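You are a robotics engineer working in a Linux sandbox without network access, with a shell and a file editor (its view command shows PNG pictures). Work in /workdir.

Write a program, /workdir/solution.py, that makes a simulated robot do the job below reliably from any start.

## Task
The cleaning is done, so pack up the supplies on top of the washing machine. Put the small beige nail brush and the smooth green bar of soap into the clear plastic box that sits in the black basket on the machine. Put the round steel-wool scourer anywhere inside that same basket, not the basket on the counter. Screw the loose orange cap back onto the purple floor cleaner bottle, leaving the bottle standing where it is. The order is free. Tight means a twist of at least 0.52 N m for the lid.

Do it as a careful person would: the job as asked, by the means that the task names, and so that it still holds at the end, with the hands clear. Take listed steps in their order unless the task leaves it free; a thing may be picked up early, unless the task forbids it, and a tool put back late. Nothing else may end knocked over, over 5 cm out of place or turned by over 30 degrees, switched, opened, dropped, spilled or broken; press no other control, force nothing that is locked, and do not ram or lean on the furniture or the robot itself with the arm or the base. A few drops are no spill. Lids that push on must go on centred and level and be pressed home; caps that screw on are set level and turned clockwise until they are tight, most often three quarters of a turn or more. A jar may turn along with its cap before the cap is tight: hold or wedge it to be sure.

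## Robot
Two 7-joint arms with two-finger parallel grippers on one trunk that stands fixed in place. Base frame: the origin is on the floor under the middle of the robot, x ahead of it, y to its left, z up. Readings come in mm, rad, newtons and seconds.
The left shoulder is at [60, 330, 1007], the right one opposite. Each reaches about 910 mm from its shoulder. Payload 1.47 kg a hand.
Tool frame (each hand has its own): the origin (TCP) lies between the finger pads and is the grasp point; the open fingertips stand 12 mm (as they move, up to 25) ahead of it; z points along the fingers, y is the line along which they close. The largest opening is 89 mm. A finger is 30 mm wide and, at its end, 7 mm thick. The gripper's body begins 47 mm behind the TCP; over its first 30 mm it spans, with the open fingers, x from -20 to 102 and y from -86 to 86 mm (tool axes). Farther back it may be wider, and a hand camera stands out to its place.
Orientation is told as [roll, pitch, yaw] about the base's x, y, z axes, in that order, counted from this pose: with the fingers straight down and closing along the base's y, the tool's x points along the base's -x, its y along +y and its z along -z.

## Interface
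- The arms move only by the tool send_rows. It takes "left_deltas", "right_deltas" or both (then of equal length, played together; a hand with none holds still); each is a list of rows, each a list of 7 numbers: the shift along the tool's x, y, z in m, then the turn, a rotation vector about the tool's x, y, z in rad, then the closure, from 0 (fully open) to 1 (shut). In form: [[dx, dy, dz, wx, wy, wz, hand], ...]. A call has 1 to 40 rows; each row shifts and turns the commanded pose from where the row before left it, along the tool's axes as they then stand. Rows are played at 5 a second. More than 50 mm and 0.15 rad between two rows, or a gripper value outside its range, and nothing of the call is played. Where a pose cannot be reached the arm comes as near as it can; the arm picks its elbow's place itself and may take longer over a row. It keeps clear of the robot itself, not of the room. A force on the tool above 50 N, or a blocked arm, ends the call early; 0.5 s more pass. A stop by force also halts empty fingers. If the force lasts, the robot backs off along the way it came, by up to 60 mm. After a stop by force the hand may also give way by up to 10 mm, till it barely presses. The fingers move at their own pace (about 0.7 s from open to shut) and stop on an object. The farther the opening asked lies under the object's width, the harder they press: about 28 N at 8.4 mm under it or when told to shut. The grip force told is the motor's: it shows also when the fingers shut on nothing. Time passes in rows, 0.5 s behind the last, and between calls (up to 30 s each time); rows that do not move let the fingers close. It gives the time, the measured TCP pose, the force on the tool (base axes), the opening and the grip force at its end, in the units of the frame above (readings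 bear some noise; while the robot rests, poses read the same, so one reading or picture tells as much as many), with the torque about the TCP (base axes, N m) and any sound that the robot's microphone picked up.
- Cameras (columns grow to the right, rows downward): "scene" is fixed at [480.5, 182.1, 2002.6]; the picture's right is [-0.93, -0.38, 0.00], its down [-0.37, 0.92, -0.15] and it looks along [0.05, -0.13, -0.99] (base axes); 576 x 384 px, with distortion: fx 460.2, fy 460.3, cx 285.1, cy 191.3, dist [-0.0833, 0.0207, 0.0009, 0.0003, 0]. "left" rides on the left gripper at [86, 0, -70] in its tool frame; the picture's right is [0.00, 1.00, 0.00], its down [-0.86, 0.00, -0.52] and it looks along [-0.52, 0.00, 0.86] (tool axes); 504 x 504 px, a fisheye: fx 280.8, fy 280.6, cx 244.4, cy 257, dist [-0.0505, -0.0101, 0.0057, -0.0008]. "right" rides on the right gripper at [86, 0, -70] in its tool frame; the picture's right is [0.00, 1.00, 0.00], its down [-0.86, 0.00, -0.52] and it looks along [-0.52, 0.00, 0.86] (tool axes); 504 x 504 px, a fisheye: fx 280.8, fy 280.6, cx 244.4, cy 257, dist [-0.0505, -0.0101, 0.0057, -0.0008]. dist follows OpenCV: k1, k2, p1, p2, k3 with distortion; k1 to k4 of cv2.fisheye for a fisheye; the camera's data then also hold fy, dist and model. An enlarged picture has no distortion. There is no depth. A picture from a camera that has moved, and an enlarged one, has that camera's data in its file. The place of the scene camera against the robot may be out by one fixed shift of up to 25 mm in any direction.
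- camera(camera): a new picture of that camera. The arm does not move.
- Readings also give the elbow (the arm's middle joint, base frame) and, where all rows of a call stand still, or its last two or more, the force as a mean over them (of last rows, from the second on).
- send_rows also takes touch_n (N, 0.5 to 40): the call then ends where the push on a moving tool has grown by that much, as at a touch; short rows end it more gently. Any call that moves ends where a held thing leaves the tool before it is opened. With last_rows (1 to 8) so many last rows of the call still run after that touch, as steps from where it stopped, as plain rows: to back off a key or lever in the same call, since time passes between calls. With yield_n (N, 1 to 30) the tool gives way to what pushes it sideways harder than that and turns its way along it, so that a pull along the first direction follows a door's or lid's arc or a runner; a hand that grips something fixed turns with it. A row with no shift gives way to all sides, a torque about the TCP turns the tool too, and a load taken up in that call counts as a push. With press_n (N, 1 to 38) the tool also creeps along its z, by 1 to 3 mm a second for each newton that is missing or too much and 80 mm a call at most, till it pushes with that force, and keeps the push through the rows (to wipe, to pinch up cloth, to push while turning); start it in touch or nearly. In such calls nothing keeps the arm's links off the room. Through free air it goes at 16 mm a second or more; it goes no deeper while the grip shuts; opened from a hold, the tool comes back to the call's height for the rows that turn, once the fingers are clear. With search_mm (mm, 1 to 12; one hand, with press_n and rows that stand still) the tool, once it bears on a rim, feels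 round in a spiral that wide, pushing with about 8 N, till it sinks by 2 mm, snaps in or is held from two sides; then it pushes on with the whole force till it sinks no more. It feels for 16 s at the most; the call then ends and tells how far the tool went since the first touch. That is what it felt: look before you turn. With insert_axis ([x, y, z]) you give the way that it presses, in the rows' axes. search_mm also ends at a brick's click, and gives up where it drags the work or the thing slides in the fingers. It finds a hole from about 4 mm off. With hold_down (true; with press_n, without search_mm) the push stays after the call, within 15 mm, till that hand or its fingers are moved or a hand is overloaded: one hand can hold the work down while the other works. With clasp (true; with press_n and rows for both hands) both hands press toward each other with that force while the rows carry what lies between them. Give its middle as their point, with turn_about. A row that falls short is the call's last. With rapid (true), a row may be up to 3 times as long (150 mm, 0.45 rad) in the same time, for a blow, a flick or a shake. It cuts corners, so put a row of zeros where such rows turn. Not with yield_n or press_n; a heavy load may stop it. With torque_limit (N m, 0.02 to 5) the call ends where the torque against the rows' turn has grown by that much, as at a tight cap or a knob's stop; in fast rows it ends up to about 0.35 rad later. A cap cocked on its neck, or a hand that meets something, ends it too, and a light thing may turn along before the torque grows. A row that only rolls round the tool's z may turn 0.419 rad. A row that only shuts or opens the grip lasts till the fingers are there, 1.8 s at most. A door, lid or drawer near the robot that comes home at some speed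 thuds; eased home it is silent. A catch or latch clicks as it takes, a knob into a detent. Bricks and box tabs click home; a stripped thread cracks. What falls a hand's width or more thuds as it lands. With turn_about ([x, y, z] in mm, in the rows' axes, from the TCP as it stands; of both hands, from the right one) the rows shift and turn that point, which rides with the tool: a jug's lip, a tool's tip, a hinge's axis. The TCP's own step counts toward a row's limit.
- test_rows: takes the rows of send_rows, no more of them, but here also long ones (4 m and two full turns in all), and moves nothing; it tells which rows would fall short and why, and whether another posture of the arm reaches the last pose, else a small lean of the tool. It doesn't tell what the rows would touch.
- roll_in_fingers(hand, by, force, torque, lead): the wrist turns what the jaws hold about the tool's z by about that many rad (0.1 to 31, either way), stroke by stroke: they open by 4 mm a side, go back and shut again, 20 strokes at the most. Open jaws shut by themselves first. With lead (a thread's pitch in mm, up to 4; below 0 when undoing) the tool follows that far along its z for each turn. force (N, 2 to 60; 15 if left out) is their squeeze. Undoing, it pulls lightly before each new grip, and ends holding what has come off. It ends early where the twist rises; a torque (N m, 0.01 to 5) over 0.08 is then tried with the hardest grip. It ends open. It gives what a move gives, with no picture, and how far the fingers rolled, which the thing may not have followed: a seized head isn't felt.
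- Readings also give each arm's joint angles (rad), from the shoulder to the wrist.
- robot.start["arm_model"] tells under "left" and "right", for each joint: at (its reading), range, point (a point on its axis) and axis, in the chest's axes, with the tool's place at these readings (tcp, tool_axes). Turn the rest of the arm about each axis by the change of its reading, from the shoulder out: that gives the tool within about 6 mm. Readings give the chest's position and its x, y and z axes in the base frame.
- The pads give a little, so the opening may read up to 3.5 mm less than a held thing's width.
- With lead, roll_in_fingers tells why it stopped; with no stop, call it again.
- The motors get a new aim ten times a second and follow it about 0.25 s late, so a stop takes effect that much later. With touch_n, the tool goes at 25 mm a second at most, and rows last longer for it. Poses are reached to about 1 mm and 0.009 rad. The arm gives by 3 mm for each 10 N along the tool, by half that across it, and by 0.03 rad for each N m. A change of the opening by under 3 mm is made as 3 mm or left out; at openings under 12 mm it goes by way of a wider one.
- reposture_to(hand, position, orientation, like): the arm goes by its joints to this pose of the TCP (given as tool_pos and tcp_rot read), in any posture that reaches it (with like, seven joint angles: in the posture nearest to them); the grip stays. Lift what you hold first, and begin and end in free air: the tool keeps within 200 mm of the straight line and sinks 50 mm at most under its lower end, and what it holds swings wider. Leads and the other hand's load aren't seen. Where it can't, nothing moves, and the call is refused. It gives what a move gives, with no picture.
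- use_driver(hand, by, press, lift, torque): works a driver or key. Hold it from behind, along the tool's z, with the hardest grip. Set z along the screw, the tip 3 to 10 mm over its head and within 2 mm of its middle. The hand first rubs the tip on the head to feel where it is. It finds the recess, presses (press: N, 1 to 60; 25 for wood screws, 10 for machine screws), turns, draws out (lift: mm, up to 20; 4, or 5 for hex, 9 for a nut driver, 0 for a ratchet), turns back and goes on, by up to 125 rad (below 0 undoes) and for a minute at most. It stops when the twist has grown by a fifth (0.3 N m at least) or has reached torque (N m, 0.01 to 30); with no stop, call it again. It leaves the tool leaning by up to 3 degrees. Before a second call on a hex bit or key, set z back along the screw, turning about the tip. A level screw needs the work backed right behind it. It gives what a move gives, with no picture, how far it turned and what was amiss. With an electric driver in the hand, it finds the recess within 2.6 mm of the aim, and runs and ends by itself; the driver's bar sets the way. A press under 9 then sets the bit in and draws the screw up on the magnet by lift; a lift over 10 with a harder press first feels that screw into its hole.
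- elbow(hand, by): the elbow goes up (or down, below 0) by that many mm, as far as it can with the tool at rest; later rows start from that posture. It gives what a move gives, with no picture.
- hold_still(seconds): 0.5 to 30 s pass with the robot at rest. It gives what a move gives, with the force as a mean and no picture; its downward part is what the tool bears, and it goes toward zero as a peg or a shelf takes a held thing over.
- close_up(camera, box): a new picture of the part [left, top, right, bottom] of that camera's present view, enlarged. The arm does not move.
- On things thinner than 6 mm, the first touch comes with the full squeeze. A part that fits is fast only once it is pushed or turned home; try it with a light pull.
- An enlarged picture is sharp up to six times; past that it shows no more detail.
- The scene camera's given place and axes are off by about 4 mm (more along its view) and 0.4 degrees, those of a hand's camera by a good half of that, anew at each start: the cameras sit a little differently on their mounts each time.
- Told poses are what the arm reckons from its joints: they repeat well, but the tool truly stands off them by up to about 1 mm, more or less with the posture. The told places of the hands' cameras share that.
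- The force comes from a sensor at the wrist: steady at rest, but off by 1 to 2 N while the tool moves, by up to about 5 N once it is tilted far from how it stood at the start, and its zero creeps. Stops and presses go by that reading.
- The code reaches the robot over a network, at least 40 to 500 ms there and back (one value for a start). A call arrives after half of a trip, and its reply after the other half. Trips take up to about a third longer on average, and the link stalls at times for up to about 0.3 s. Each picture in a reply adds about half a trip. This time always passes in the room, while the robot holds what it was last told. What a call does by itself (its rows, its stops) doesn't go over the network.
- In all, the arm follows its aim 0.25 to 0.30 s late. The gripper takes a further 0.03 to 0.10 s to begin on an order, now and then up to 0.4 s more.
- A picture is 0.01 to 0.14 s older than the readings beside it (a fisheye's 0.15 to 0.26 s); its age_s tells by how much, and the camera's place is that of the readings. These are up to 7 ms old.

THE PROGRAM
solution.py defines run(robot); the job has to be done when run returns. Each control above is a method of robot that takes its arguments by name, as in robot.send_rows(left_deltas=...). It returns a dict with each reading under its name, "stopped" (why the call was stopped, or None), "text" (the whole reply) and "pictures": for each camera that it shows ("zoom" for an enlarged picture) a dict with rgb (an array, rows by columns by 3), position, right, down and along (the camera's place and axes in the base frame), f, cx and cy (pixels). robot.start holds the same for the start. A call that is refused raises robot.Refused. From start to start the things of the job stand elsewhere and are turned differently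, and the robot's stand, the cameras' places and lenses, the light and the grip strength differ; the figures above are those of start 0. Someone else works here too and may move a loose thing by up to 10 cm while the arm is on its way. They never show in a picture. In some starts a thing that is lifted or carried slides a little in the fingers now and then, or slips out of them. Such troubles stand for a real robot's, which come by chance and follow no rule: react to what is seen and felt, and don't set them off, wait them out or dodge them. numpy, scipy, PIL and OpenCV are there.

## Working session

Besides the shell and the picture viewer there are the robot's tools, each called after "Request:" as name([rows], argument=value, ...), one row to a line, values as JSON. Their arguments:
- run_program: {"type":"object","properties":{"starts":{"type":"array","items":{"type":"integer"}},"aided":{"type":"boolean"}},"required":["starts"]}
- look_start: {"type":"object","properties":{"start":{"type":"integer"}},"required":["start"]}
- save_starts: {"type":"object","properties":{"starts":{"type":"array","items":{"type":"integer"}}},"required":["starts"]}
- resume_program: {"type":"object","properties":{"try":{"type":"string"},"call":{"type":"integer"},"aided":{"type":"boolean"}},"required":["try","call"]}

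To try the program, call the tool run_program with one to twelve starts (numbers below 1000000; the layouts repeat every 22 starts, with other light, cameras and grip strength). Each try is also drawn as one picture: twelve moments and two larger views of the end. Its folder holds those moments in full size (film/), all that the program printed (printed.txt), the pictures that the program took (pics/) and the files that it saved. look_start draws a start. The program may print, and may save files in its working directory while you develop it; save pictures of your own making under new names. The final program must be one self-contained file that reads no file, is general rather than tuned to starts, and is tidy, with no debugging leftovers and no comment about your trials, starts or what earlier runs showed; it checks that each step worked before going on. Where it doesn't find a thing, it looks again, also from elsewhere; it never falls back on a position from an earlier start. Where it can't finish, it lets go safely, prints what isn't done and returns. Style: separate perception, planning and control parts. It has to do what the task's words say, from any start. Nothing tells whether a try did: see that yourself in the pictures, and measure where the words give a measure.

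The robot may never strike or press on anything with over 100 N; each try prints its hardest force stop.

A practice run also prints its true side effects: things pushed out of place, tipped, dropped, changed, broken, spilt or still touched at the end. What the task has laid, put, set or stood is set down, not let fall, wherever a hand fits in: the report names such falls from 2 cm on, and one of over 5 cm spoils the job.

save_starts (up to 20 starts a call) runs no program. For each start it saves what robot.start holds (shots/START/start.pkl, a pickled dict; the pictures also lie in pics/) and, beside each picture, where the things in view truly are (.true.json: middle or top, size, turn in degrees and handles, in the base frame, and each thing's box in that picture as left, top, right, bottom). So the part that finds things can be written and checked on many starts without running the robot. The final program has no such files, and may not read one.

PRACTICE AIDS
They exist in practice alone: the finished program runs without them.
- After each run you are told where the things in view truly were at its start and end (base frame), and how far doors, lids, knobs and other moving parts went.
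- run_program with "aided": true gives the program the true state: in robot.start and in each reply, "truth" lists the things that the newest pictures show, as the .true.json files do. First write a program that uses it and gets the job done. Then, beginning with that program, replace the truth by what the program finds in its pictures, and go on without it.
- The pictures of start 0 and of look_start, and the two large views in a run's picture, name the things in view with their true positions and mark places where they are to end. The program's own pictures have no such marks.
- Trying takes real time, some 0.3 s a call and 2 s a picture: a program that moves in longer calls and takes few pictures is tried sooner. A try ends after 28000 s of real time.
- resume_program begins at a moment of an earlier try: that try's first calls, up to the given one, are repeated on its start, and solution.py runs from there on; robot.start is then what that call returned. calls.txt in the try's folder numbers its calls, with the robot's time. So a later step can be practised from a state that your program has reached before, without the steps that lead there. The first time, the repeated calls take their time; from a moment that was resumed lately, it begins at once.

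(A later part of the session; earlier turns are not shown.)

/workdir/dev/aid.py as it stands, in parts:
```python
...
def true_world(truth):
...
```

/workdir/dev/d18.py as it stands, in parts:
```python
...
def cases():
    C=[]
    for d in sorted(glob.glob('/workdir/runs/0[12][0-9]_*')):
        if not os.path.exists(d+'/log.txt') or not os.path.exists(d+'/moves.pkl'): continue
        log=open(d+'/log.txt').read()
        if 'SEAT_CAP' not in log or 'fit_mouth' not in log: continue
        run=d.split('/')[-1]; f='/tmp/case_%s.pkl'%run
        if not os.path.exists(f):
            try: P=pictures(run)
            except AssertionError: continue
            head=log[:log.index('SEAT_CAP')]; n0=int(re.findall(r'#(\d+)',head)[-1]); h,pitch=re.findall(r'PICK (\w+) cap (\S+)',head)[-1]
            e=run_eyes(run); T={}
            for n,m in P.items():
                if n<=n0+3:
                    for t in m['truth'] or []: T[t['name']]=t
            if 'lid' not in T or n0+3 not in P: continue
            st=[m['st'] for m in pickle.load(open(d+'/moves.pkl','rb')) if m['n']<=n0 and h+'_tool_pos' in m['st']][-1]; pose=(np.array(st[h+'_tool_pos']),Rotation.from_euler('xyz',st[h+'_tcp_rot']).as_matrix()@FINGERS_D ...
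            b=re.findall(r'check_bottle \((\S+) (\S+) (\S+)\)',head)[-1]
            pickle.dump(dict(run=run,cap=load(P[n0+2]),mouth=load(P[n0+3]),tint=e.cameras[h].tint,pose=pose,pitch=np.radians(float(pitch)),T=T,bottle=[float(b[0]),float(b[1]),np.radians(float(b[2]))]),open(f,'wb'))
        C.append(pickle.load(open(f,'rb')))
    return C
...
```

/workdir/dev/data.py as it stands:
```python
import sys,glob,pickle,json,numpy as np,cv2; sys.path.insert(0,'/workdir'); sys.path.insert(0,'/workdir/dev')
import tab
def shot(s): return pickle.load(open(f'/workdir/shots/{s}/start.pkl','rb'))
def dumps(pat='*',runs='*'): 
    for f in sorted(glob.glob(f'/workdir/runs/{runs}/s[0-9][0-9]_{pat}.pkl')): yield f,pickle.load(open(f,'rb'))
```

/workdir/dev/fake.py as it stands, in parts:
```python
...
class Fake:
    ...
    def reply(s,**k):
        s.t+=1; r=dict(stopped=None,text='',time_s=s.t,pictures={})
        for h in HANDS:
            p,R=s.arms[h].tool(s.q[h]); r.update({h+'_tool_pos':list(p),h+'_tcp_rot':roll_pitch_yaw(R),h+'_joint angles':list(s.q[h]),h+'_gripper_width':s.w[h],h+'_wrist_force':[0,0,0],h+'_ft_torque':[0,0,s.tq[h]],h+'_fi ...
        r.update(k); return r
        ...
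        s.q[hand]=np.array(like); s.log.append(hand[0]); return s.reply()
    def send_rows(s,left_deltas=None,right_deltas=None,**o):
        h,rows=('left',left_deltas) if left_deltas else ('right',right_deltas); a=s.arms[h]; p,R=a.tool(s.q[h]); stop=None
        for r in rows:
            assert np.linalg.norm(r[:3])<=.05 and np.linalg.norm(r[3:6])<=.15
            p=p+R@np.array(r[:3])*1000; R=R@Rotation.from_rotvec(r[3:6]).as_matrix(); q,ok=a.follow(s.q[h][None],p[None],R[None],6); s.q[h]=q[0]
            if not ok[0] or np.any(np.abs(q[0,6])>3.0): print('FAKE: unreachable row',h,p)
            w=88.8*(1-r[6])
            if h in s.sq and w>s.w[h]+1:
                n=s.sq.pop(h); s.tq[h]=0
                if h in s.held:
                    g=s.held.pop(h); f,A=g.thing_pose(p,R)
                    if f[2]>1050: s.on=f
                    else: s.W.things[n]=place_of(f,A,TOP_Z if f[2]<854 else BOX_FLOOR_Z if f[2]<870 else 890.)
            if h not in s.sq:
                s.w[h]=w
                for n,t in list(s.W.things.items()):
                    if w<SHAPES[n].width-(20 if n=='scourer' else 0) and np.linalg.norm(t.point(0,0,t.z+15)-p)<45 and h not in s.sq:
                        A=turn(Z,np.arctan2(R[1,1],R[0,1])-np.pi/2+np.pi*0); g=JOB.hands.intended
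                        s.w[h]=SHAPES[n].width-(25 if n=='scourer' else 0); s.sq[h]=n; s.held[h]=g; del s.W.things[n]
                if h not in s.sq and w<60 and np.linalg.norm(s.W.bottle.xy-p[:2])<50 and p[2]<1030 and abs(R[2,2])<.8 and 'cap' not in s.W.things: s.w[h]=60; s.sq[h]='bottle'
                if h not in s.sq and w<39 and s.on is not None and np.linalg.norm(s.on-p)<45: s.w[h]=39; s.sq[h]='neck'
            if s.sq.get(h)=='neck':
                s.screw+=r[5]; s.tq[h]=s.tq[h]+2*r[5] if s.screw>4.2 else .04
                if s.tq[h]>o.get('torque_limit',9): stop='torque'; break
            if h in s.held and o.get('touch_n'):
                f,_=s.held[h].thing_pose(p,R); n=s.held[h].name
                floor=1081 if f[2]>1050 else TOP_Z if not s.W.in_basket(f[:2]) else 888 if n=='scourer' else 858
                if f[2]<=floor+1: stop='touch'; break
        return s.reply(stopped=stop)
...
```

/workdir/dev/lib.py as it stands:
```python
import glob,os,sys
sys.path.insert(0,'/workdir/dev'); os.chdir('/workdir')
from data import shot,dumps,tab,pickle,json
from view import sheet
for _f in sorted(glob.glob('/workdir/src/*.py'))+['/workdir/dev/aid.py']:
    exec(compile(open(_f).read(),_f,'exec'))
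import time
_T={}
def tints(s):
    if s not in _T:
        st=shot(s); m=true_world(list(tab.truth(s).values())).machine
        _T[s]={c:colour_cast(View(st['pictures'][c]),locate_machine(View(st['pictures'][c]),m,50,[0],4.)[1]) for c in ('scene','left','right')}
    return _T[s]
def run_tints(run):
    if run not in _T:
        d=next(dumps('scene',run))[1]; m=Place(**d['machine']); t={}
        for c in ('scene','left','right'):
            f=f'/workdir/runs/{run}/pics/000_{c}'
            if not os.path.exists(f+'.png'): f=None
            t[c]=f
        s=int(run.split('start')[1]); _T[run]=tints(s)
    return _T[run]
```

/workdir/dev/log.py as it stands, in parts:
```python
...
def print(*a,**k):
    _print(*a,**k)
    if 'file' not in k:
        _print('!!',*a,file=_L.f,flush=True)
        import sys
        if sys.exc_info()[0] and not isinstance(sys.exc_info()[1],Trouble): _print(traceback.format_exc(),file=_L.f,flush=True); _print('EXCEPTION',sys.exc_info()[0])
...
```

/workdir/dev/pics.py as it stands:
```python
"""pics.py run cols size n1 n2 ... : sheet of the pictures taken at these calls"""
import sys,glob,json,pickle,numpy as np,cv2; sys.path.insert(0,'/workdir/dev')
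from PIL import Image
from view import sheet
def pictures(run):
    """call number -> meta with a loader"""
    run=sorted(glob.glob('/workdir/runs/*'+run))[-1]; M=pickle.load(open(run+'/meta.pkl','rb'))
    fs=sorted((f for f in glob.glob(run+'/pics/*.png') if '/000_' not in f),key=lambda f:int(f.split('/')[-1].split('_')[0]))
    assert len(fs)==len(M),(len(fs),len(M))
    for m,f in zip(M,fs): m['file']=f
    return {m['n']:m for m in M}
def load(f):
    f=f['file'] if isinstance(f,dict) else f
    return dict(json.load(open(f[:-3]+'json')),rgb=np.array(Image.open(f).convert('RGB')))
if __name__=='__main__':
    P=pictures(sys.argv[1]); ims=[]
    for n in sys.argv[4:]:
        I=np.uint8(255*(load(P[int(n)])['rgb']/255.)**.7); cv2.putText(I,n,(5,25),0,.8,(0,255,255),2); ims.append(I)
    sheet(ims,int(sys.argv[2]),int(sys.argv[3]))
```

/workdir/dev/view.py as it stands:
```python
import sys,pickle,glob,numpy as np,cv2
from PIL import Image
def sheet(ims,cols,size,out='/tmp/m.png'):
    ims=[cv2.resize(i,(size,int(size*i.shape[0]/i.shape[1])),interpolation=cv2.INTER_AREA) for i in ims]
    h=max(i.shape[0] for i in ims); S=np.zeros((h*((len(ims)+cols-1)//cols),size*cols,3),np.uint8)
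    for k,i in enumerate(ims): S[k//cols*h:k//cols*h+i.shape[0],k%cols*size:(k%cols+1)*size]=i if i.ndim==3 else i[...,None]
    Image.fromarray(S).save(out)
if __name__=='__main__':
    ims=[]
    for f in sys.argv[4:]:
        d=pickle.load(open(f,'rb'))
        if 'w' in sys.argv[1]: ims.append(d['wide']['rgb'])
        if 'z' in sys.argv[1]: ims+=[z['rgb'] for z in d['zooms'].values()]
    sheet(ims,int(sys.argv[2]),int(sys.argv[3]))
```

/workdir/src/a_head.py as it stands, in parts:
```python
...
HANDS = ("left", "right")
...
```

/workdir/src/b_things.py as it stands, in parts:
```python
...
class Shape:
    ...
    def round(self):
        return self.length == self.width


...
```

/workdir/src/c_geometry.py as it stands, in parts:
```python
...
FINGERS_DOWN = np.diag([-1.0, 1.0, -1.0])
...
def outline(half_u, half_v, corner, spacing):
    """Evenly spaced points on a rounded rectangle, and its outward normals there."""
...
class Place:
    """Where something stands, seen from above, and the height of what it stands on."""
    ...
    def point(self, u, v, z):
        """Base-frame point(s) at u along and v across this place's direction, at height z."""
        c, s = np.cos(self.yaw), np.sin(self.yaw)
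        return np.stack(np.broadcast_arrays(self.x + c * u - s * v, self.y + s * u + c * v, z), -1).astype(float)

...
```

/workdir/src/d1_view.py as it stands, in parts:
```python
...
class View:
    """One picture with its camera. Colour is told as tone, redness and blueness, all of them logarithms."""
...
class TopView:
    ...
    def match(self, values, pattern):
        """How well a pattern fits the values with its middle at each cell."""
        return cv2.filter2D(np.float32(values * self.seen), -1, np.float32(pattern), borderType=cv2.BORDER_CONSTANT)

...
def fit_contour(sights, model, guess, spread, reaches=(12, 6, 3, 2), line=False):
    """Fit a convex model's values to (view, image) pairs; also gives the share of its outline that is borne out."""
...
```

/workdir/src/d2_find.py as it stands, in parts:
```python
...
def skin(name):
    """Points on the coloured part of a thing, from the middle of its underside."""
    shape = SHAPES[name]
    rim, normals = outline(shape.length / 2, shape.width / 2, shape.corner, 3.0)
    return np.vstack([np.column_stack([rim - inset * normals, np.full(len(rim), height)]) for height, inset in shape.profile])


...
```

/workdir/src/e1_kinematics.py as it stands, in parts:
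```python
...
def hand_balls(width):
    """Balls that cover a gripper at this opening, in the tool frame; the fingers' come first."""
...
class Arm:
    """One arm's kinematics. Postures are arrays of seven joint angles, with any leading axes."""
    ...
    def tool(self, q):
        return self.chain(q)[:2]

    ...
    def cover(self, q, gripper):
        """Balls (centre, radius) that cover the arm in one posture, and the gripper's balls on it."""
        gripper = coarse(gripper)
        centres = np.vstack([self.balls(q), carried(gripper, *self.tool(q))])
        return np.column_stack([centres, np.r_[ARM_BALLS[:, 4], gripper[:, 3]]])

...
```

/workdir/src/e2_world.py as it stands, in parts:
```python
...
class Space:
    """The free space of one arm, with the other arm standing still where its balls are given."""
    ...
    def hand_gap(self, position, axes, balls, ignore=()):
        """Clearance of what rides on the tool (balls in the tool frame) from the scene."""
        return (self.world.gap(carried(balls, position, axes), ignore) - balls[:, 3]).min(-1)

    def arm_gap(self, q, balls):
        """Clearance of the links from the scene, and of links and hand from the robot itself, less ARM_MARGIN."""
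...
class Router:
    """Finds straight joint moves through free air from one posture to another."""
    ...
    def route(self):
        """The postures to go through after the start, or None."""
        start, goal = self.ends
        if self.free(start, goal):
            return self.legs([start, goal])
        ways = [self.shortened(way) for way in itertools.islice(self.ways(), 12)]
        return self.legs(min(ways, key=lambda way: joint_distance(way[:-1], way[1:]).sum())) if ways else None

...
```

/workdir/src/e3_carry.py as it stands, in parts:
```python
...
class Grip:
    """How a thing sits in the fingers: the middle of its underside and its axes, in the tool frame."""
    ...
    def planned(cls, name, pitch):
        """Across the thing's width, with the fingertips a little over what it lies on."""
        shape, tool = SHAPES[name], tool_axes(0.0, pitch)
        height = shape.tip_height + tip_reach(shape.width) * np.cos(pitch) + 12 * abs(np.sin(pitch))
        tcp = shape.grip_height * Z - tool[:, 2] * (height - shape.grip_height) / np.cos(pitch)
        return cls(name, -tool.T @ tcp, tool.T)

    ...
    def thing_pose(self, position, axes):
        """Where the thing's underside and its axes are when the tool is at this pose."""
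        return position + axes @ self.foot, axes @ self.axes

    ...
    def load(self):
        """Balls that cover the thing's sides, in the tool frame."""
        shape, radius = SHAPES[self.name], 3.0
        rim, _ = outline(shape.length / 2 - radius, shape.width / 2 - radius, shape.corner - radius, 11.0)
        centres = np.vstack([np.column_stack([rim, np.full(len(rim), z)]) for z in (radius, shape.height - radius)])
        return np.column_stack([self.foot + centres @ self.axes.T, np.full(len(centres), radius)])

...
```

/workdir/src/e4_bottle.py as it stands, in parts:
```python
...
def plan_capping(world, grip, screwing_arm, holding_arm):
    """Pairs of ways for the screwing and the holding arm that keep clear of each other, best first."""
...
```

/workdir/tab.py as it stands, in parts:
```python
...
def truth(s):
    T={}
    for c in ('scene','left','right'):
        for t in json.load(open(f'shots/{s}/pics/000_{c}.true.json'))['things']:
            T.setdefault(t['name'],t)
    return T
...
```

```bash
cd /workdir && export OMP_NUM_THREADS=1 && cat > dev/d20.py <<'EOF'
from d18 import *
def fit_level(view, points, sz, reaches,image=None):
    fits = [fit_contour([(view, view.colour if image is None else image)], lambda p: points + p, (u, v, 0), (8, 8, sz), reaches) for u, v in ((0, 0), (5, 0), (-5, 0), (0, 5), (0, -5))]
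    shift, share = max(fits, key=lambda fit: fit[1])
    return share, shift
C=cases(); out=[]
for c in C:
    d='/workdir/runs/'+c['run']; log=open(d+'/log.txt').read(); tail=log[log.index('SEAT_CAP'):]
    if 'TIGHTEN' not in tail or c['run'][-3:]=='112': continue
    tail=tail[:tail.index('TIGHTEN')]; n=int([l for l in tail.split('\n') if 'touch_n' in l or 'press_n' in l][-1].split()[0][1:]); srch='search' in tail
    mv=[m for m in pickle.load(open(d+'/moves.pkl','rb')) if m['n']==n][0]; h='left' if 'left_deltas' in mv['k'] else 'right'; st=mv['st']
    g=Grip.planned('cap',-c['pitch']); p,R=c['pose']; foot,A=g.thing_pose(p,R); b=Place(*c['bottle'])
    seat=g.thing_pose(np.array(st[h+'_tool_pos']),Rotation.from_euler('xyz',st[h+'_tcp_rot']).as_matrix()@FINGERS_DOWN)[0]
    vc,vm=View(c['cap'],tint=c['tint']),View(c['mouth'],tint=c['tint'])
    s,dc=fit_level(vc,foot+skin('cap')@A.T,.5,(5,3,2,1.3))
    m0=b.point(0,0,1084.5); s2,d2=fit_level(vm,m0+outline(16.5,16.5,16.5,1.5)[0]@np.eye(2,3),.5,(5,3,2,1.3))
    E=[A.T@(x-seat) for x in (m0+d2-dc,m0+d2,m0)]
    print(c['run'][:3],c['run'][-3:],'S' if srch else ' ','%.0f z%.0f'%(np.degrees(c['pitch']),seat[2]),*['(%4.1f %4.1f)'%tuple(e[:2]) for e in E],'dcap %.1f %.1f'%tuple((A.T@dc)[:2]),'F',np.round(A.T@st[h+'_wrist_force'])[:2]); out.append(np.ravel([e[:2] for e in E]))
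print(np.mean(out,0).round(1),np.std(out,0).round(1))
EOF
python3 dev/d20.py
```

```text
018 101 S 10 z1082 ( 1.3  0.4) (-0.1  2.0) (-3.5 -0.1) dcap -1.4 1.6 F [ 1. -0.]
018 102 S 10 z1081 ( 1.7 -1.0) ( 1.7  2.1) ( 0.3 -2.8) dcap -0.1 3.1 F [-0. -1.]
018 103   10 z1080 (-1.7  0.2) ( 0.5 -0.1) ( 4.1  1.8) dcap 2.2 -0.3 F [ 0. -0.]
018 104   10 z1083 (-1.1 -1.1) ( 1.8 -2.9) ( 5.8  3.2) dcap 2.9 -1.9 F [ 0. -0.]
018 105 S 20 z1079 ( 0.6 -0.1) (-1.9 -0.0) (-0.1  0.5) dcap -2.5 0.0 F [1. 1.]
018 106   0 z1080 (-0.4 -0.2) (-0.6  0.5) (-2.3  0.6) dcap -0.1 0.7 F [ 0. -0.]
019 101   10 z1082 ( 1.0 -0.2) (-1.3  1.5) (-5.5  0.7) dcap -2.3 1.7 F [ 2. -0.]
019 104   10 z1082 ( 0.7 -0.4) ( 2.3 -2.5) (-3.2 -3.2) dcap 1.5 -2.1 F [-0.  0.]
019 106   0 z1081 ( 0.9 -0.3) ( 0.7  0.4) (-1.1  0.5) dcap -0.1 0.7 F [-0.  0.]
020 110 S 20 z1080 (-0.5 -0.3) (-2.2  0.4) (-0.4  1.8) dcap -1.7 0.7 F [ 0. -0.]
020 111   0 z1082 ( 0.4  0.9) ( 1.4 -0.4) (-0.8  1.1) dcap 1.0 -1.3 F [-0. -0.]
020 113 S 10 z1080 (-0.3 -0.0) (-3.5  0.8) (-3.0  1.8) dcap -3.2 0.8 F [0. 1.]
020 114   20 z1081 ( 0.8 -0.1) ( 1.0 -1.0) ( 4.6  0.2) dcap 0.2 -0.9 F [0. 0.]
020 115 S 20 z1082 ( 0.8  0.6) ( 0.6  0.9) ( 2.4  0.9) dcap -0.2 0.3 F [-0.  1.]
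020 117   10 z1081 (-4.2  0.1) ( 2.1  1.6) ( 2.9 -0.1) dcap 6.3 1.4 F [ 0. -1.]
020 118   10 z1081 (-0.7  0.9) ( 2.7 -0.5) (-4.9 -2.2) dcap 3.4 -1.4 F [-1.  0.]
020 119 S 10 z1082 ( 1.7 -0.6) (-1.4 -4.0) (-5.2 -3.2) dcap -3.2 -3.5 F [-0. -0.]
020 121   10 z1080 (-0.8  0.5) ( 1.0 -1.2) (-1.8 -1.9) dcap 1.8 -1.7 F [1. 0.]
[ 0.  -0.   0.3 -0.1 -0.6 -0. ] [1.4 0.5 1.7 1.6 3.4 1.8]
```

```bash
cd /workdir && for r in 116 120; do echo == $r; awk '/^RECOVER/{f=1} f' runs/020_start$r/log.txt | cut -c1-130 | grep -v "fit_" | head -$([ $r = 116 ] && echo 24 || echo 12); done; echo == 119;  awk '/^PICK.*soap/{f=1} /^PICK.*brush/{exit} f' runs/020_start119/log.txt | grep -v "fit_\|^REST\|RECOVER\|hold_s\|by scene" | cut -c1-120 | head -60 | grep -v "send_r"
```

```text
== 116
RECOVER
  #76 t137 hold_s r  [449.2 139.7 984.9] w 61.7 23.1 F [-1.6, -1.1, -0.2] -0.07 
  #77 t138 send_r l  [ 451.7  145.3 1168.9] w 38.9 27.4 F [-0.1, 0.1, -0.2] -0.01 
  #78 t140 send_r r  [449.6 139.3 985.2] w 84.5 0.0 F [-0.5, -0.7, -0.6] -0.15 
  #79 t142 send_r r  [470.9  62.6 984.4] w 84.5 0.0 F [-0.4, -0.2, -0.4] -0.13 
    find box by scene #80 (757 111 177) err (-4 -6 -0) tilt None z 858 
    find bottle by scene #81 NOT FOUND 
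PLACE left 
  #82 t150 repost l  [ 468.6 -105.  1350. ] w 38.9 28.4 F [-0.2, 0.0, -0.1] 0.02 
  #83 t153 repost l  [ 605.3  -67.1 1067.5] w 38.9 28.1 F [0.1, -0.3, -0.2] -0.01 
    check_grip cap change [-0.8 -0.   4.4] 3.2 shift 1.3 err [-10.2   0.6  16.9] tilt 20 
  #86 t154 send_r l  [ 605.2  -67.2 1067.2] w 38.9 27.9 F [0.0, -0.2, -0.2] 0.0 
!! Trouble: the left arm finds no way
RECOVER
  #87 t161 hold_s r  [470.8  62.7 984.4] w 84.5 0.1 F [-0.5, -0.4, -0.4] -0.15 
    find box by scene #88 (757 111 177) err (-4 -6 -0) tilt None z 858 
    find bottle by scene #89 NOT FOUND 
PLACE left 
!! Trouble: the left arm finds no way
RECOVER
  #90 t168 hold_s r  [470.8  62.7 984.4] w 84.5 0.0 F [-0.4, -0.4, -0.2] -0.13 
    find box by scene #91 (757 111 177) err (-4 -6 -0) tilt None z 858 
    find bottle by scene #92 NOT FOUND 
PLACE left 
== 120
RECOVER
  #46 t58 hold_s r  [375.5 236.6 984.4] w 63.2 27.4 F [-2.1, 0.8, -0.1] 0.08 
  #47 t59 send_r l  [ 392.3  237.5 1168.3] w 39.7 27.3 F [0.3, 0.0, -0.3] 0.01 
  #48 t61 send_r r  [376.2 237.  984.8] w 83.6 0.1 F [-0.1, 0.2, -0.1] -0.01 
  #49 t63 send_r r  [ 309.4  226.5 1025.5] w 83.6 0.1 F [-0.2, 0.2, -0.4] -0.01 
    find box by scene #50 (680 275 101) err (0 -4 -1) tilt None z 858 
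    find bottle by scene #51 (393 240 1) err (-1 -0 0) tilt 2 z 975 
PLACE left 
!! Trouble: the left arm finds no way
RECOVER
  #52 t72 hold_s r  [ 309.9  226.7 1025.5] w 83.6 0.2 F [-0.5, 0.1, -0.2] -0.01 
    find box by scene #53 (680 275 101) err (0 -4 -1) tilt None z 858 
== 119
PICK left soap -30
  #83 t129 repost l  [ 406.7 -229.  1249.2] w 58.3 0.0 F [-0.1, 0.1, -0.2] -0.01 
  #84 t130 repost l  [ 538.5 -200.5  986.1] w 58.3 0.0 F [-0.1, 0.0, -0.8] 0.01 
    find soap by left #86 (539 -212 92) err (-0 0 0) tilt 5 z 867 
    find soap by left #90 (538 -212 92) err (-1 -0 0) tilt 5 z 867 
PLACE left 
  #95 t143 repost l  [ 632.7 -190.7 1202.5] w 54.7 27.2 F [0.1, 0.0, -1.3] -0.04 
  #96 t145 repost l  [ 745.2   93.3 1063.3] w 54.7 27.0 F [0.0, 0.0, -1.1] -0.01 
    check_grip soap change [0.6 0.  1.6] -3.0 shift 3.4 err [-0.1  0.8  4.5] tilt 3 
    find box by left #97 (805 103 34) err (-2 -2 -1) tilt None z 858 
    check_grip soap change [-0.6 -0.   0.9] -2.9 shift 3.4 err [-0.   1.1  6.3] tilt 7 
    find box by left #99 (807 103 35) err (0 -2 -0) tilt None z 858 
!! Trouble: the left arm finds no way
PLACE left 
  #104 t157 repost l  [ 552.9 -245.  1065.1] w 54.7 26.8 F [-0.1, 0.0, -1.2] 0.0 
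  #105 t158 repost l  [ 632.7 -156.9  985.8] w 54.7 26.9 F [-0.3, -0.3, -1.5] 0.0 
    check_grip soap change [-2.3  0.  -0.1] -1.4 shift 5.0 err [-0.7  1.8  6. ] tilt 1 
    check_grip soap change [0.5 0.  0.2] -1.0 shift 4.3 err [-1.4  0.9  6.4] tilt 2 
    plan_grip soap left -30 1.3s
PICK left soap -30
  #113 t173 repost l  [ 633.3 -163.1  986.8] w 63.4 0.0 F [-0.2, -0.2, -0.3] 0.02 
    find soap by left #115 (638 -171 120) err (-1 -2 0) tilt 13 z 868 
    find soap by left #119 (639 -170 120) err (-0 -1 0) tilt 13 z 868 
PLACE left 
  #124 t185 repost l  [ 651.3 -197.3 1205.5] w 54.7 25.1 F [-0.4, -0.3, -1.2] 0.04 
  #125 t187 repost l  [ 751.2   94.4 1064.3] w 54.7 25.6 F [0.6, 0.3, -0.1] -0.05 
    check_grip soap change [0.6 0.  1.3] -1.0 shift 4.0 err [0.1 2.2 3.3] tilt 14 
    find box by left #126 (805 106 35) err (-2 1 0) tilt None z 858 
    check_grip soap change [-1.3  0.   0.8] -10.6 shift 3.4 err [0.3 1.3 5.5] tilt 19 
    find box by left #128 (808 105 35) err (1 -0 -0) tilt None z 858 
!! Trouble: the left arm finds no way
PLACE left 
  #133 t198 repost l  [ 747.5  -34.3 1371.9] w 54.0 23.6 F [-0.1, 0.0, -0.9] 0.0 
  #134 t201 repost l  [ 624.1 -137.6  985.4] w 54.0 23.7 F [-0.5, -0.2, -1.3] 0.03 
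    check_grip soap change [-6.3 -0.   6.4] -0.1 shift 3.7 err [-1.3  0.7  6.8] tilt 8 
    check_grip soap change [ 0.8  0.  -0.3] 0.9 shift 3.8 err [-0.6  0.8  6.1] tilt 8 
```

```bash
cd /workdir && grep "find \|plan_grip" runs/020_start115/log.txt | grep "brush" | head -8 | cut -c1-120;  echo == 111; awk '/^PICK/{f=1} /^SEAT/{exit} f' runs/020_start111/log.txt | grep -v "fit_\|send_r\|hold_s" | cut -c1-100 | sed -n '8,26p'; echo == 113; grep -B14 -A3 "no way" runs/020_start113/log.txt | grep -v "fit_\|send_r" | cut -c1-110; echo == 119; grep -A300 "^PICK.*scourer" runs/020_start119/log.txt | grep -v "fit_\|send_r\|repost" | cut -c1-110 | head -24
```

```text
    find brush by left #4 NOT FOUND 
    find brush by right #8 (488 33 63) err (-302 243 -27) tilt 0 z 867 
    plan_grip brush left None 
    plan_grip brush right None 
    plan_grip brush left None 
    plan_grip brush right None 
    plan_grip brush left None 
    plan_grip brush right None 
== 111
REST right
  #25 t30 repost l  [ 456.2  212.8 1206.2] w 39.4 27.9 F [-0.2, 0.4, -0.5] -0.01 
  #26 t32 repost l  [ 396.4  192.3 1167.7] w 39.4 27.7 F [0.7, -0.3, 0.3] -0.01 
    find bottle by left #28 (390 191 3) err (-4 1 3) tilt 2 z 975 
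!! Trouble: the right arm finds no way
RECOVER
    find box by scene #31 (710 92 37) err (-3 -4 0) tilt None z 858 
    find bottle by scene #32 (390 191 3) err (-4 1 3) tilt 2 z 975 
PLACE left 
  #33 t45 repost l  [ 398.1 -108.  1254.5] w 39.4 27.7 F [-1.0, 0.6, 0.4] 0.07 
  #34 t47 repost l  [538.2 -98.8 986.6] w 39.4 28.2 F [0.6, 0.5, -0.8] 0.0 
    check_grip cap change [ 1.2 -0.  -0.8] -1.0 shift 1.1 err [-0.5 -0.2  0. ] tilt 0 
    check_grip cap change [-2.  0.  1.] -0.7 shift 0.9 err [-1.7 -0.1  0.4] tilt 1 
REST right
PICK left cap 0
  #44 t64 repost l  [539.7 -98.7 985.8] w 43.3 0.1 F [0.3, 0.1, -0.1] 0.0 
    find cap by left #46 (540 -96 30) err (-0 1 0) tilt 10 z 865 
    find cap by left #50 (540 -96 30) err (-0 1 0) tilt 10 z 865 
HOLD_BOTTLE left
== 113
    find cap by left #20 (400 59 0) err (-0 -1 0) tilt 0 z 862 
    find bottle by left #21 NOT FOUND 
HOLD_BOTTLE left
REST right
  #26 t34 repost l  [ 408.8  150.5 1256.5] w 39.3 28.2 F [0.1, -0.2, -0.1] 0.01 
  #27 t36 repost l  [ 410.1  175.  1167.5] w 39.3 28.0 F [0.0, 0.2, 0.0] 0.01 
    find bottle by left #29 (412 170 78) err (3 -5 10) tilt 0 z 974 
  #31 t41 repost r  [ 456.5 -229.7 1321.8] w 84.2 0.1 F [0.2, -1.4, -1.5] 0.11 
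  REFUSED reposture_to it found no way there; nothing moved right [0.3, -0.31, -0.01, 2.28, 2.49, 1.33, 0.38]
  REFUSED reposture_to it found no way there; nothing moved right [-0.04, -0.33, -0.01, 2.07, 1.87, 1.53, 0.28
  #32 t44 repost r  [ 371.4   90.9 1004.6] w 84.2 0.1 F [1.5, -3.3, -2.5] 0.41 
    find bottle by right #34 (410 178 66) err (1 3 -2) tilt 0 z 974 
    check_bottle (410 173 57) err (1 -2 -11) tilt 0 z 974 
--
SEEK ['soap'] ['left', 'scene']
    find soap by left #123 (699 155 -157) err (1 1 -0) tilt 11 z 873 
    find box by scene #124 (718 119 113) err (3 0 -1) tilt None z 858 
    find bottle by scene #125 NOT FOUND 
    plan_grip brush left -20 
REST right
PICK left brush -20
  #126 t203 repost l  [ 657.7 -132.3 1316.1] w 63.4 0.0 F [-0.1, -0.2, -0.4] 0.01 
  #127 t206 repost l  [ 650.4 -182.6  996.2] w 63.4 0.1 F [-0.2, -0.3, -0.1] 0.03 
    find brush by left #129 (692 -213 89) err (2 -3 -1) tilt 0 z 867 
!! Trouble: the left arm finds no way
RECOVER
  #132 t211 hold_s r  [ 194.8 -563.8 1289.9] w 84.2 0.0 F [-0.8, -0.3, -0.1] 0.02 
    find box by scene #133 (718 119 113) err (3 0 -1) tilt None z 858 
== 119
PICK left scourer -30
    find scourer by left #278 (504 -35 0) err (3 4 0) tilt 0 z 867 
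    find bottle by left #278 (497 190 2) err (3 0 3) tilt 0 z 974 
    find scourer by left #282 (504 -36 0) err (3 3 0) tilt 0 z 867 
    find bottle by left #282 (497 190 2) err (3 0 3) tilt 0 z 974 
PLACE left 
    check_grip scourer change [0. 0. 0.] 0.0 shift 3.3 err [ 4.9  0.9 -4.4] tilt 10 
    find box by left #290 (806 104 35) err (-1 -1 -0) tilt None z 858 
    check_grip scourer change [0. 0. 0.] 0.0 shift 3.3 err [ 4.3  0.4 -4. ] tilt 5 
    find box by left #292 (808 104 35) err (1 -1 -0) tilt None z 858 
SEEK ['scourer'] ['left', 'scene']
    find scourer by left #310 NOT FOUND 1.1s
    find scourer by scene #324 NOT FOUND 1.1s
REST left
REST right
    find scourer by left #326 (571 -51 0) err (-224 -152 0) tilt 64 z 891 
!! Trouble: the scourer is not in the basket
RECOVER
  #327 t453 hold_s r  [ 195.5 -564.1 1289.9] w 40.7 0.1 F [0.9, 0.1, 0.4] 0.0 
    find box by scene #328 (808 104 35) err (1 -1 -0) tilt None z 858 
    find bottle by scene #329 (497 190 2) err (3 0 3) tilt 0 z 974 
    plan_grip scourer left -30 2.0s
REST right
PICK left scourer -30
```

```bash
cd /workdir && cat > dev/sh.py <<'EOF'
"""shares of accepted finds in logs, by thing and camera kind: true vs false"""
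import re,glob,sys,collections,numpy as np
S=collections.defaultdict(list)
for pat in sys.argv[1:]:
  for f in sorted(glob.glob('/workdir/runs/'+pat+'*/log.txt')):
    last=None; step=''
    for l in open(f):
        if re.match('PICK|PLACE|SEEK|REST|HOLD',l): step=l.split()[0]
        m=re.match(r'\s+fit_(thing|scourer) (\S+)',l)
        if m: last=float(m[2])
        m=re.search(r'find (soap|brush|cap|scourer) by (\w+) #(\d+) \((\S+) (\S+) .*?err \((\S+) (\S+) (\S+)\).*z (\d+)',l)
        if m:
            e=np.hypot(float(m[6]),float(m[7])); kind='scene' if m[2]=='scene' else 'near' if step=='PICK' else 'box' if step=='SEEK' and int(m[9])>871 else 'far'
            S[m[1],kind,e<25].append(last)
            if e>=25: print('FALSE',f.split('/')[-2],m[1],m[2],m[3],m[4],m[5],last)
for k in sorted(S):
    if k[2]: print(k[:2],len(S[k]),np.sort(S[k])[:5],np.median(S[k]))
EOF
python3 dev/sh.py 018 019 020; python3 dev/pics.py 020_start115 3 400 4 5 7 2>&1 | tail -1; python3 - <<'EOF'
import sys; sys.path.insert(0,'dev')
from pics import *
P=pictures('020_start115'); print([(n,m['k']['camera'][0]+m['c'][1]) for n,m in P.items() if n<14])
P=pictures('020_start119'); print([(n,m['k']['camera'][0]+m['c'][1]) for n,m in P.items() if 294<n<328])
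EOF
```

```text
FALSE 020_start115 brush right 8 488 33 0.52
FALSE 020_start119 scourer left 326 571 -51 0.21
FALSE 020_start119 scourer left 371 571 -50 0.2
FALSE 020_start119 scourer left 412 570 -52 0.19
FALSE 020_start119 scourer right 441 530 -101 0.18
('brush', 'box') 17 [0.58 0.9  0.91 0.92 0.93] 0.95
('brush', 'far') 28 [0.55 0.56 0.57 0.59 0.63] 0.695
('brush', 'near') 78 [0.69 0.76 0.76 0.77 0.8 ] 0.94
('brush', 'scene') 3 [0.71 0.93 0.96] 0.93
('cap', 'far') 17 [0.57 0.65 0.72 0.81 0.83] 0.86
('cap', 'near') 44 [0.71 0.73 0.86 0.86 0.87] 0.89
('scourer', 'box') 17 [0.19 0.26 0.26 0.27 0.27] 0.27
('scourer', 'far') 22 [0.23 0.24 0.24 0.26 0.26] 0.295
('scourer', 'near') 38 [0.2  0.21 0.22 0.23 0.24] 0.26
('soap', 'box') 18 [0.84 0.85 0.85 0.87 0.87] 0.885
('soap', 'far') 22 [0.67 0.69 0.71 0.71 0.72] 0.785
('soap', 'near') 48 [0.77 0.77 0.78 0.79 0.8 ] 0.82
[(1, 'sa'), (2, 'la'), (3, 'll'), (4, 'll'), (5, 'll'), (6, 'll'), (7, 'ra'), (8, 'rl'), (9, 'sa'), (10, 'sl')]
[(297, 'la'), (298, 'll'), (299, 'll'), (300, 'll'), (301, 'll'), (302, 'll'), (303, 'll'), (304, 'll'), (305, 'll'), (306, 'll'), (307, 'll'), (308, 'll'), (309, 'll'), (310, 'll'), (311, 'sa'), (312, 'sl'), (313, 'sl'), (314, 'sl'), (315, 'sl'), (316, 'sl'), (317, 'sl'), (318, 'sl'), (319, 'sl'), (320, 'sl'), (321, 'sl'), (322, 'sl'), (323, 'sl'), (324, 'sl'), (326, 'la')]
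```

```bash
cd /workdir && cat > /tmp/s.py <<'EOF'
import sys; sys.path.insert(0,'/workdir/dev')
from pics import *
ims=[]
for run,ns in (('020_start115',(7,8,10)),('020_start119',(297,298,326,325))):
    P=pictures(run)
    for n in ns:
        if n not in P: n=328
        I=np.uint8(255*(load(P[n])['rgb']/255.)**.7); cv2.putText(I,str(n),(5,25),0,.8,(0,255,255),2); ims.append(I)
sheet(ims,4,380)
EOF
python3 /tmp/s.py
```

```text
(no output)
```

View /tmp/m.png

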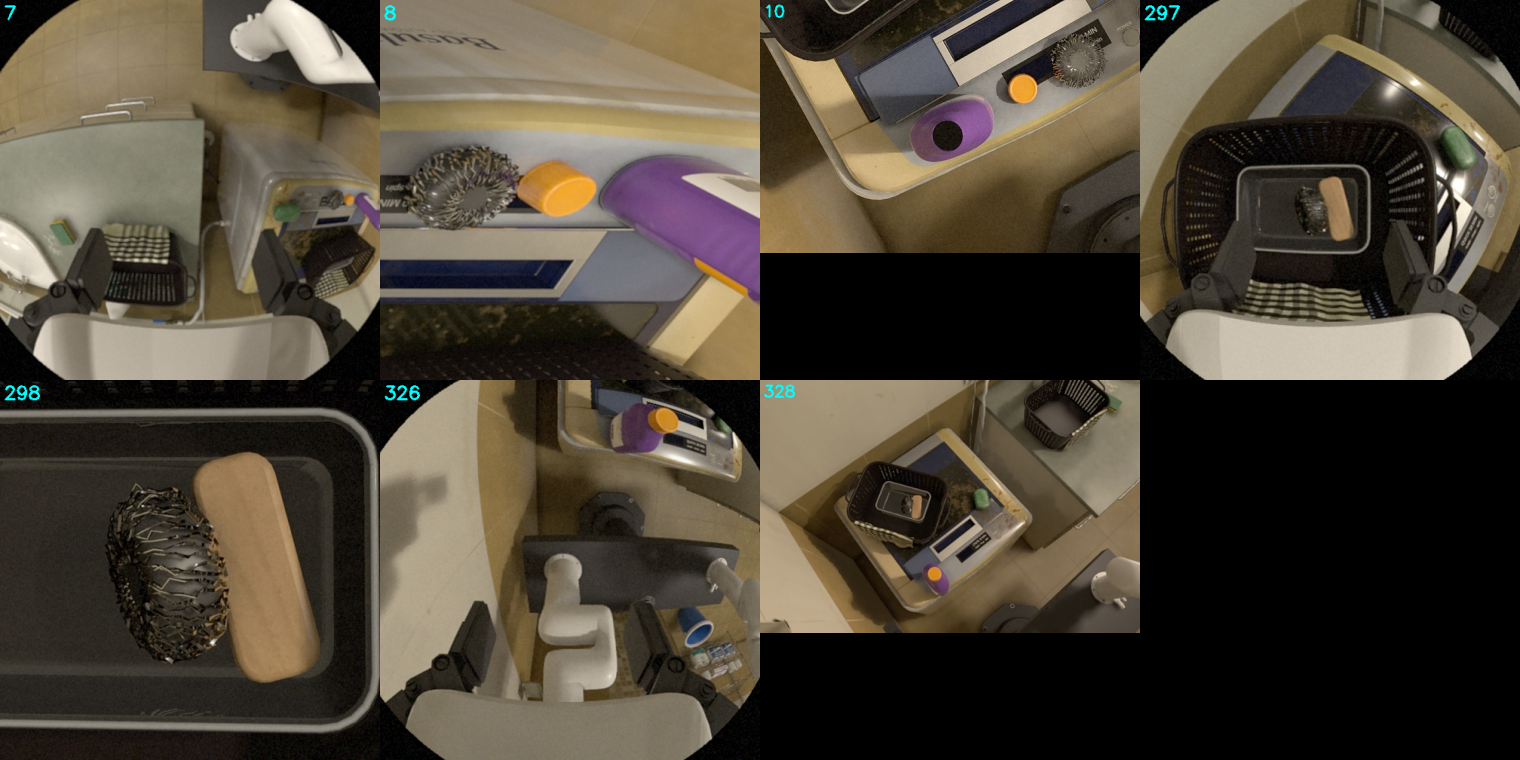

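```bash
cd /workdir && export OMP_NUM_THREADS=1 && cat > dev/st.py <<'EOF'
"""state(run,n): arms, joints, widths and true world of a run after call n"""
from lib import *
def state(run,n):
    d=sorted(glob.glob('/workdir/runs/*'+run))[-1]; s=int(run.split('start')[1]); st=dict(shot(s%22)); T=dict(tab.truth(s%22))
    for m in pickle.load(open(d+'/moves.pkl','rb')):
        if m['n']<=n: st.update(m['st'])
    for m in pickle.load(open(d+'/meta.pkl','rb')):
        if m['n']<=n:
            for t in m['truth'] or []: T[t['name']]=t
    return st,{h:Arm(st,h) for h in HANDS},{h:np.array(st[h+'_joint angles']) for h in HANDS},true_world(list(T.values()))
EOF
cat > /tmp/s.py <<'EOF'
import sys; sys.path.insert(0,'/workdir/dev')
from st import *
st,arms,q,W=state('020_start111',28); W.things.pop('cap',0); np.set_printoptions(precision=2,suppress=True)
print(q, W.bottle); W.bottle=Place(390,191,np.radians(3))
pairs=plan_capping(W,Grip.planned('cap',0.),arms['left'],arms['right']); print(len(pairs))
hov=min({s for _,s,_ in pairs},key=lambda s:np.abs(s.entry-q['left']).max()); print(np.abs(hov.entry-q['left']).max())
holds=[h for _,s,h in pairs if s is hov]; print(len(holds),len({s for _,s,_ in pairs}))
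sp=Space(W,arms['right'],arms['left'].cover(q['left'],hand_balls(39))); b=hand_balls(84)
for h in holds[:10]:
    t=time.time(); r=Router(sp,q['right'],h.entry,b,False).route(); print(h.entry,arms['right'].tool(h.entry)[0].round(),'%.0f %.0f'%(sp.arm_gap(h.entry,b),sp.hand_gap(*arms['right'].tool(h.entry),b)),r and len(r),'%.1f'%(time.time()-t))
EOF
python3 /tmp/s.py
```

```text
{'left': array([-1.  , -0.44,  0.98,  1.61,  0.37,  1.95,  0.01]), 'right': array([-1.08, -0.39,  0.02,  1.44,  0.01,  2.09, -0.01])} Place(x=394.0, y=190.0, yaw=np.float64(0.0), z=850.0)
268
0.7036751945324617
39 7
[ 1.4   0.12  0.08  2.2  -1.61  1.15 -0.87] [ 303.  169. 1006.] 26 39 3 0.3
[ 1.4   0.17  0.08  2.21 -1.64  1.16 -0.8 ] [303. 169. 981.] 28 36 3 1.2
[ 0.82  0.15  0.69  2.2  -1.65  1.23 -0.87] [ 303.  169. 1006.] 26 39 3 0.3
[ 2.05  0.93 -0.55  1.87  1.64 -1.13 -0.41] [301. 169. 960.] 21 40 None 1.3
[ 1.98  0.13 -0.53  2.2  -1.57  1.08 -0.87] [ 303.  169. 1006.] 26 39 3 0.5
[ 2.05  0.93 -0.55  1.87  1.64 -1.13  2.73] [301. 169. 960.] 21 40 None 1.3
[ 0.9   0.34  0.69  2.24 -1.9   1.59  2.48] [301. 169. 985.] 20 40 4 1.4
[ 1.52  0.83  0.07  1.86  1.33 -1.51 -0.45] [301. 169. 960.] 10 40 None 1.2
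[ 1.52  0.83  0.07  1.86  1.33 -1.51  2.69] [301. 169. 960.] 10 40 None 1.2
[ 0.91  0.42  0.69  2.24 -1.93  1.64  2.52] [301. 169. 960.] 28 40 4 1.3
```

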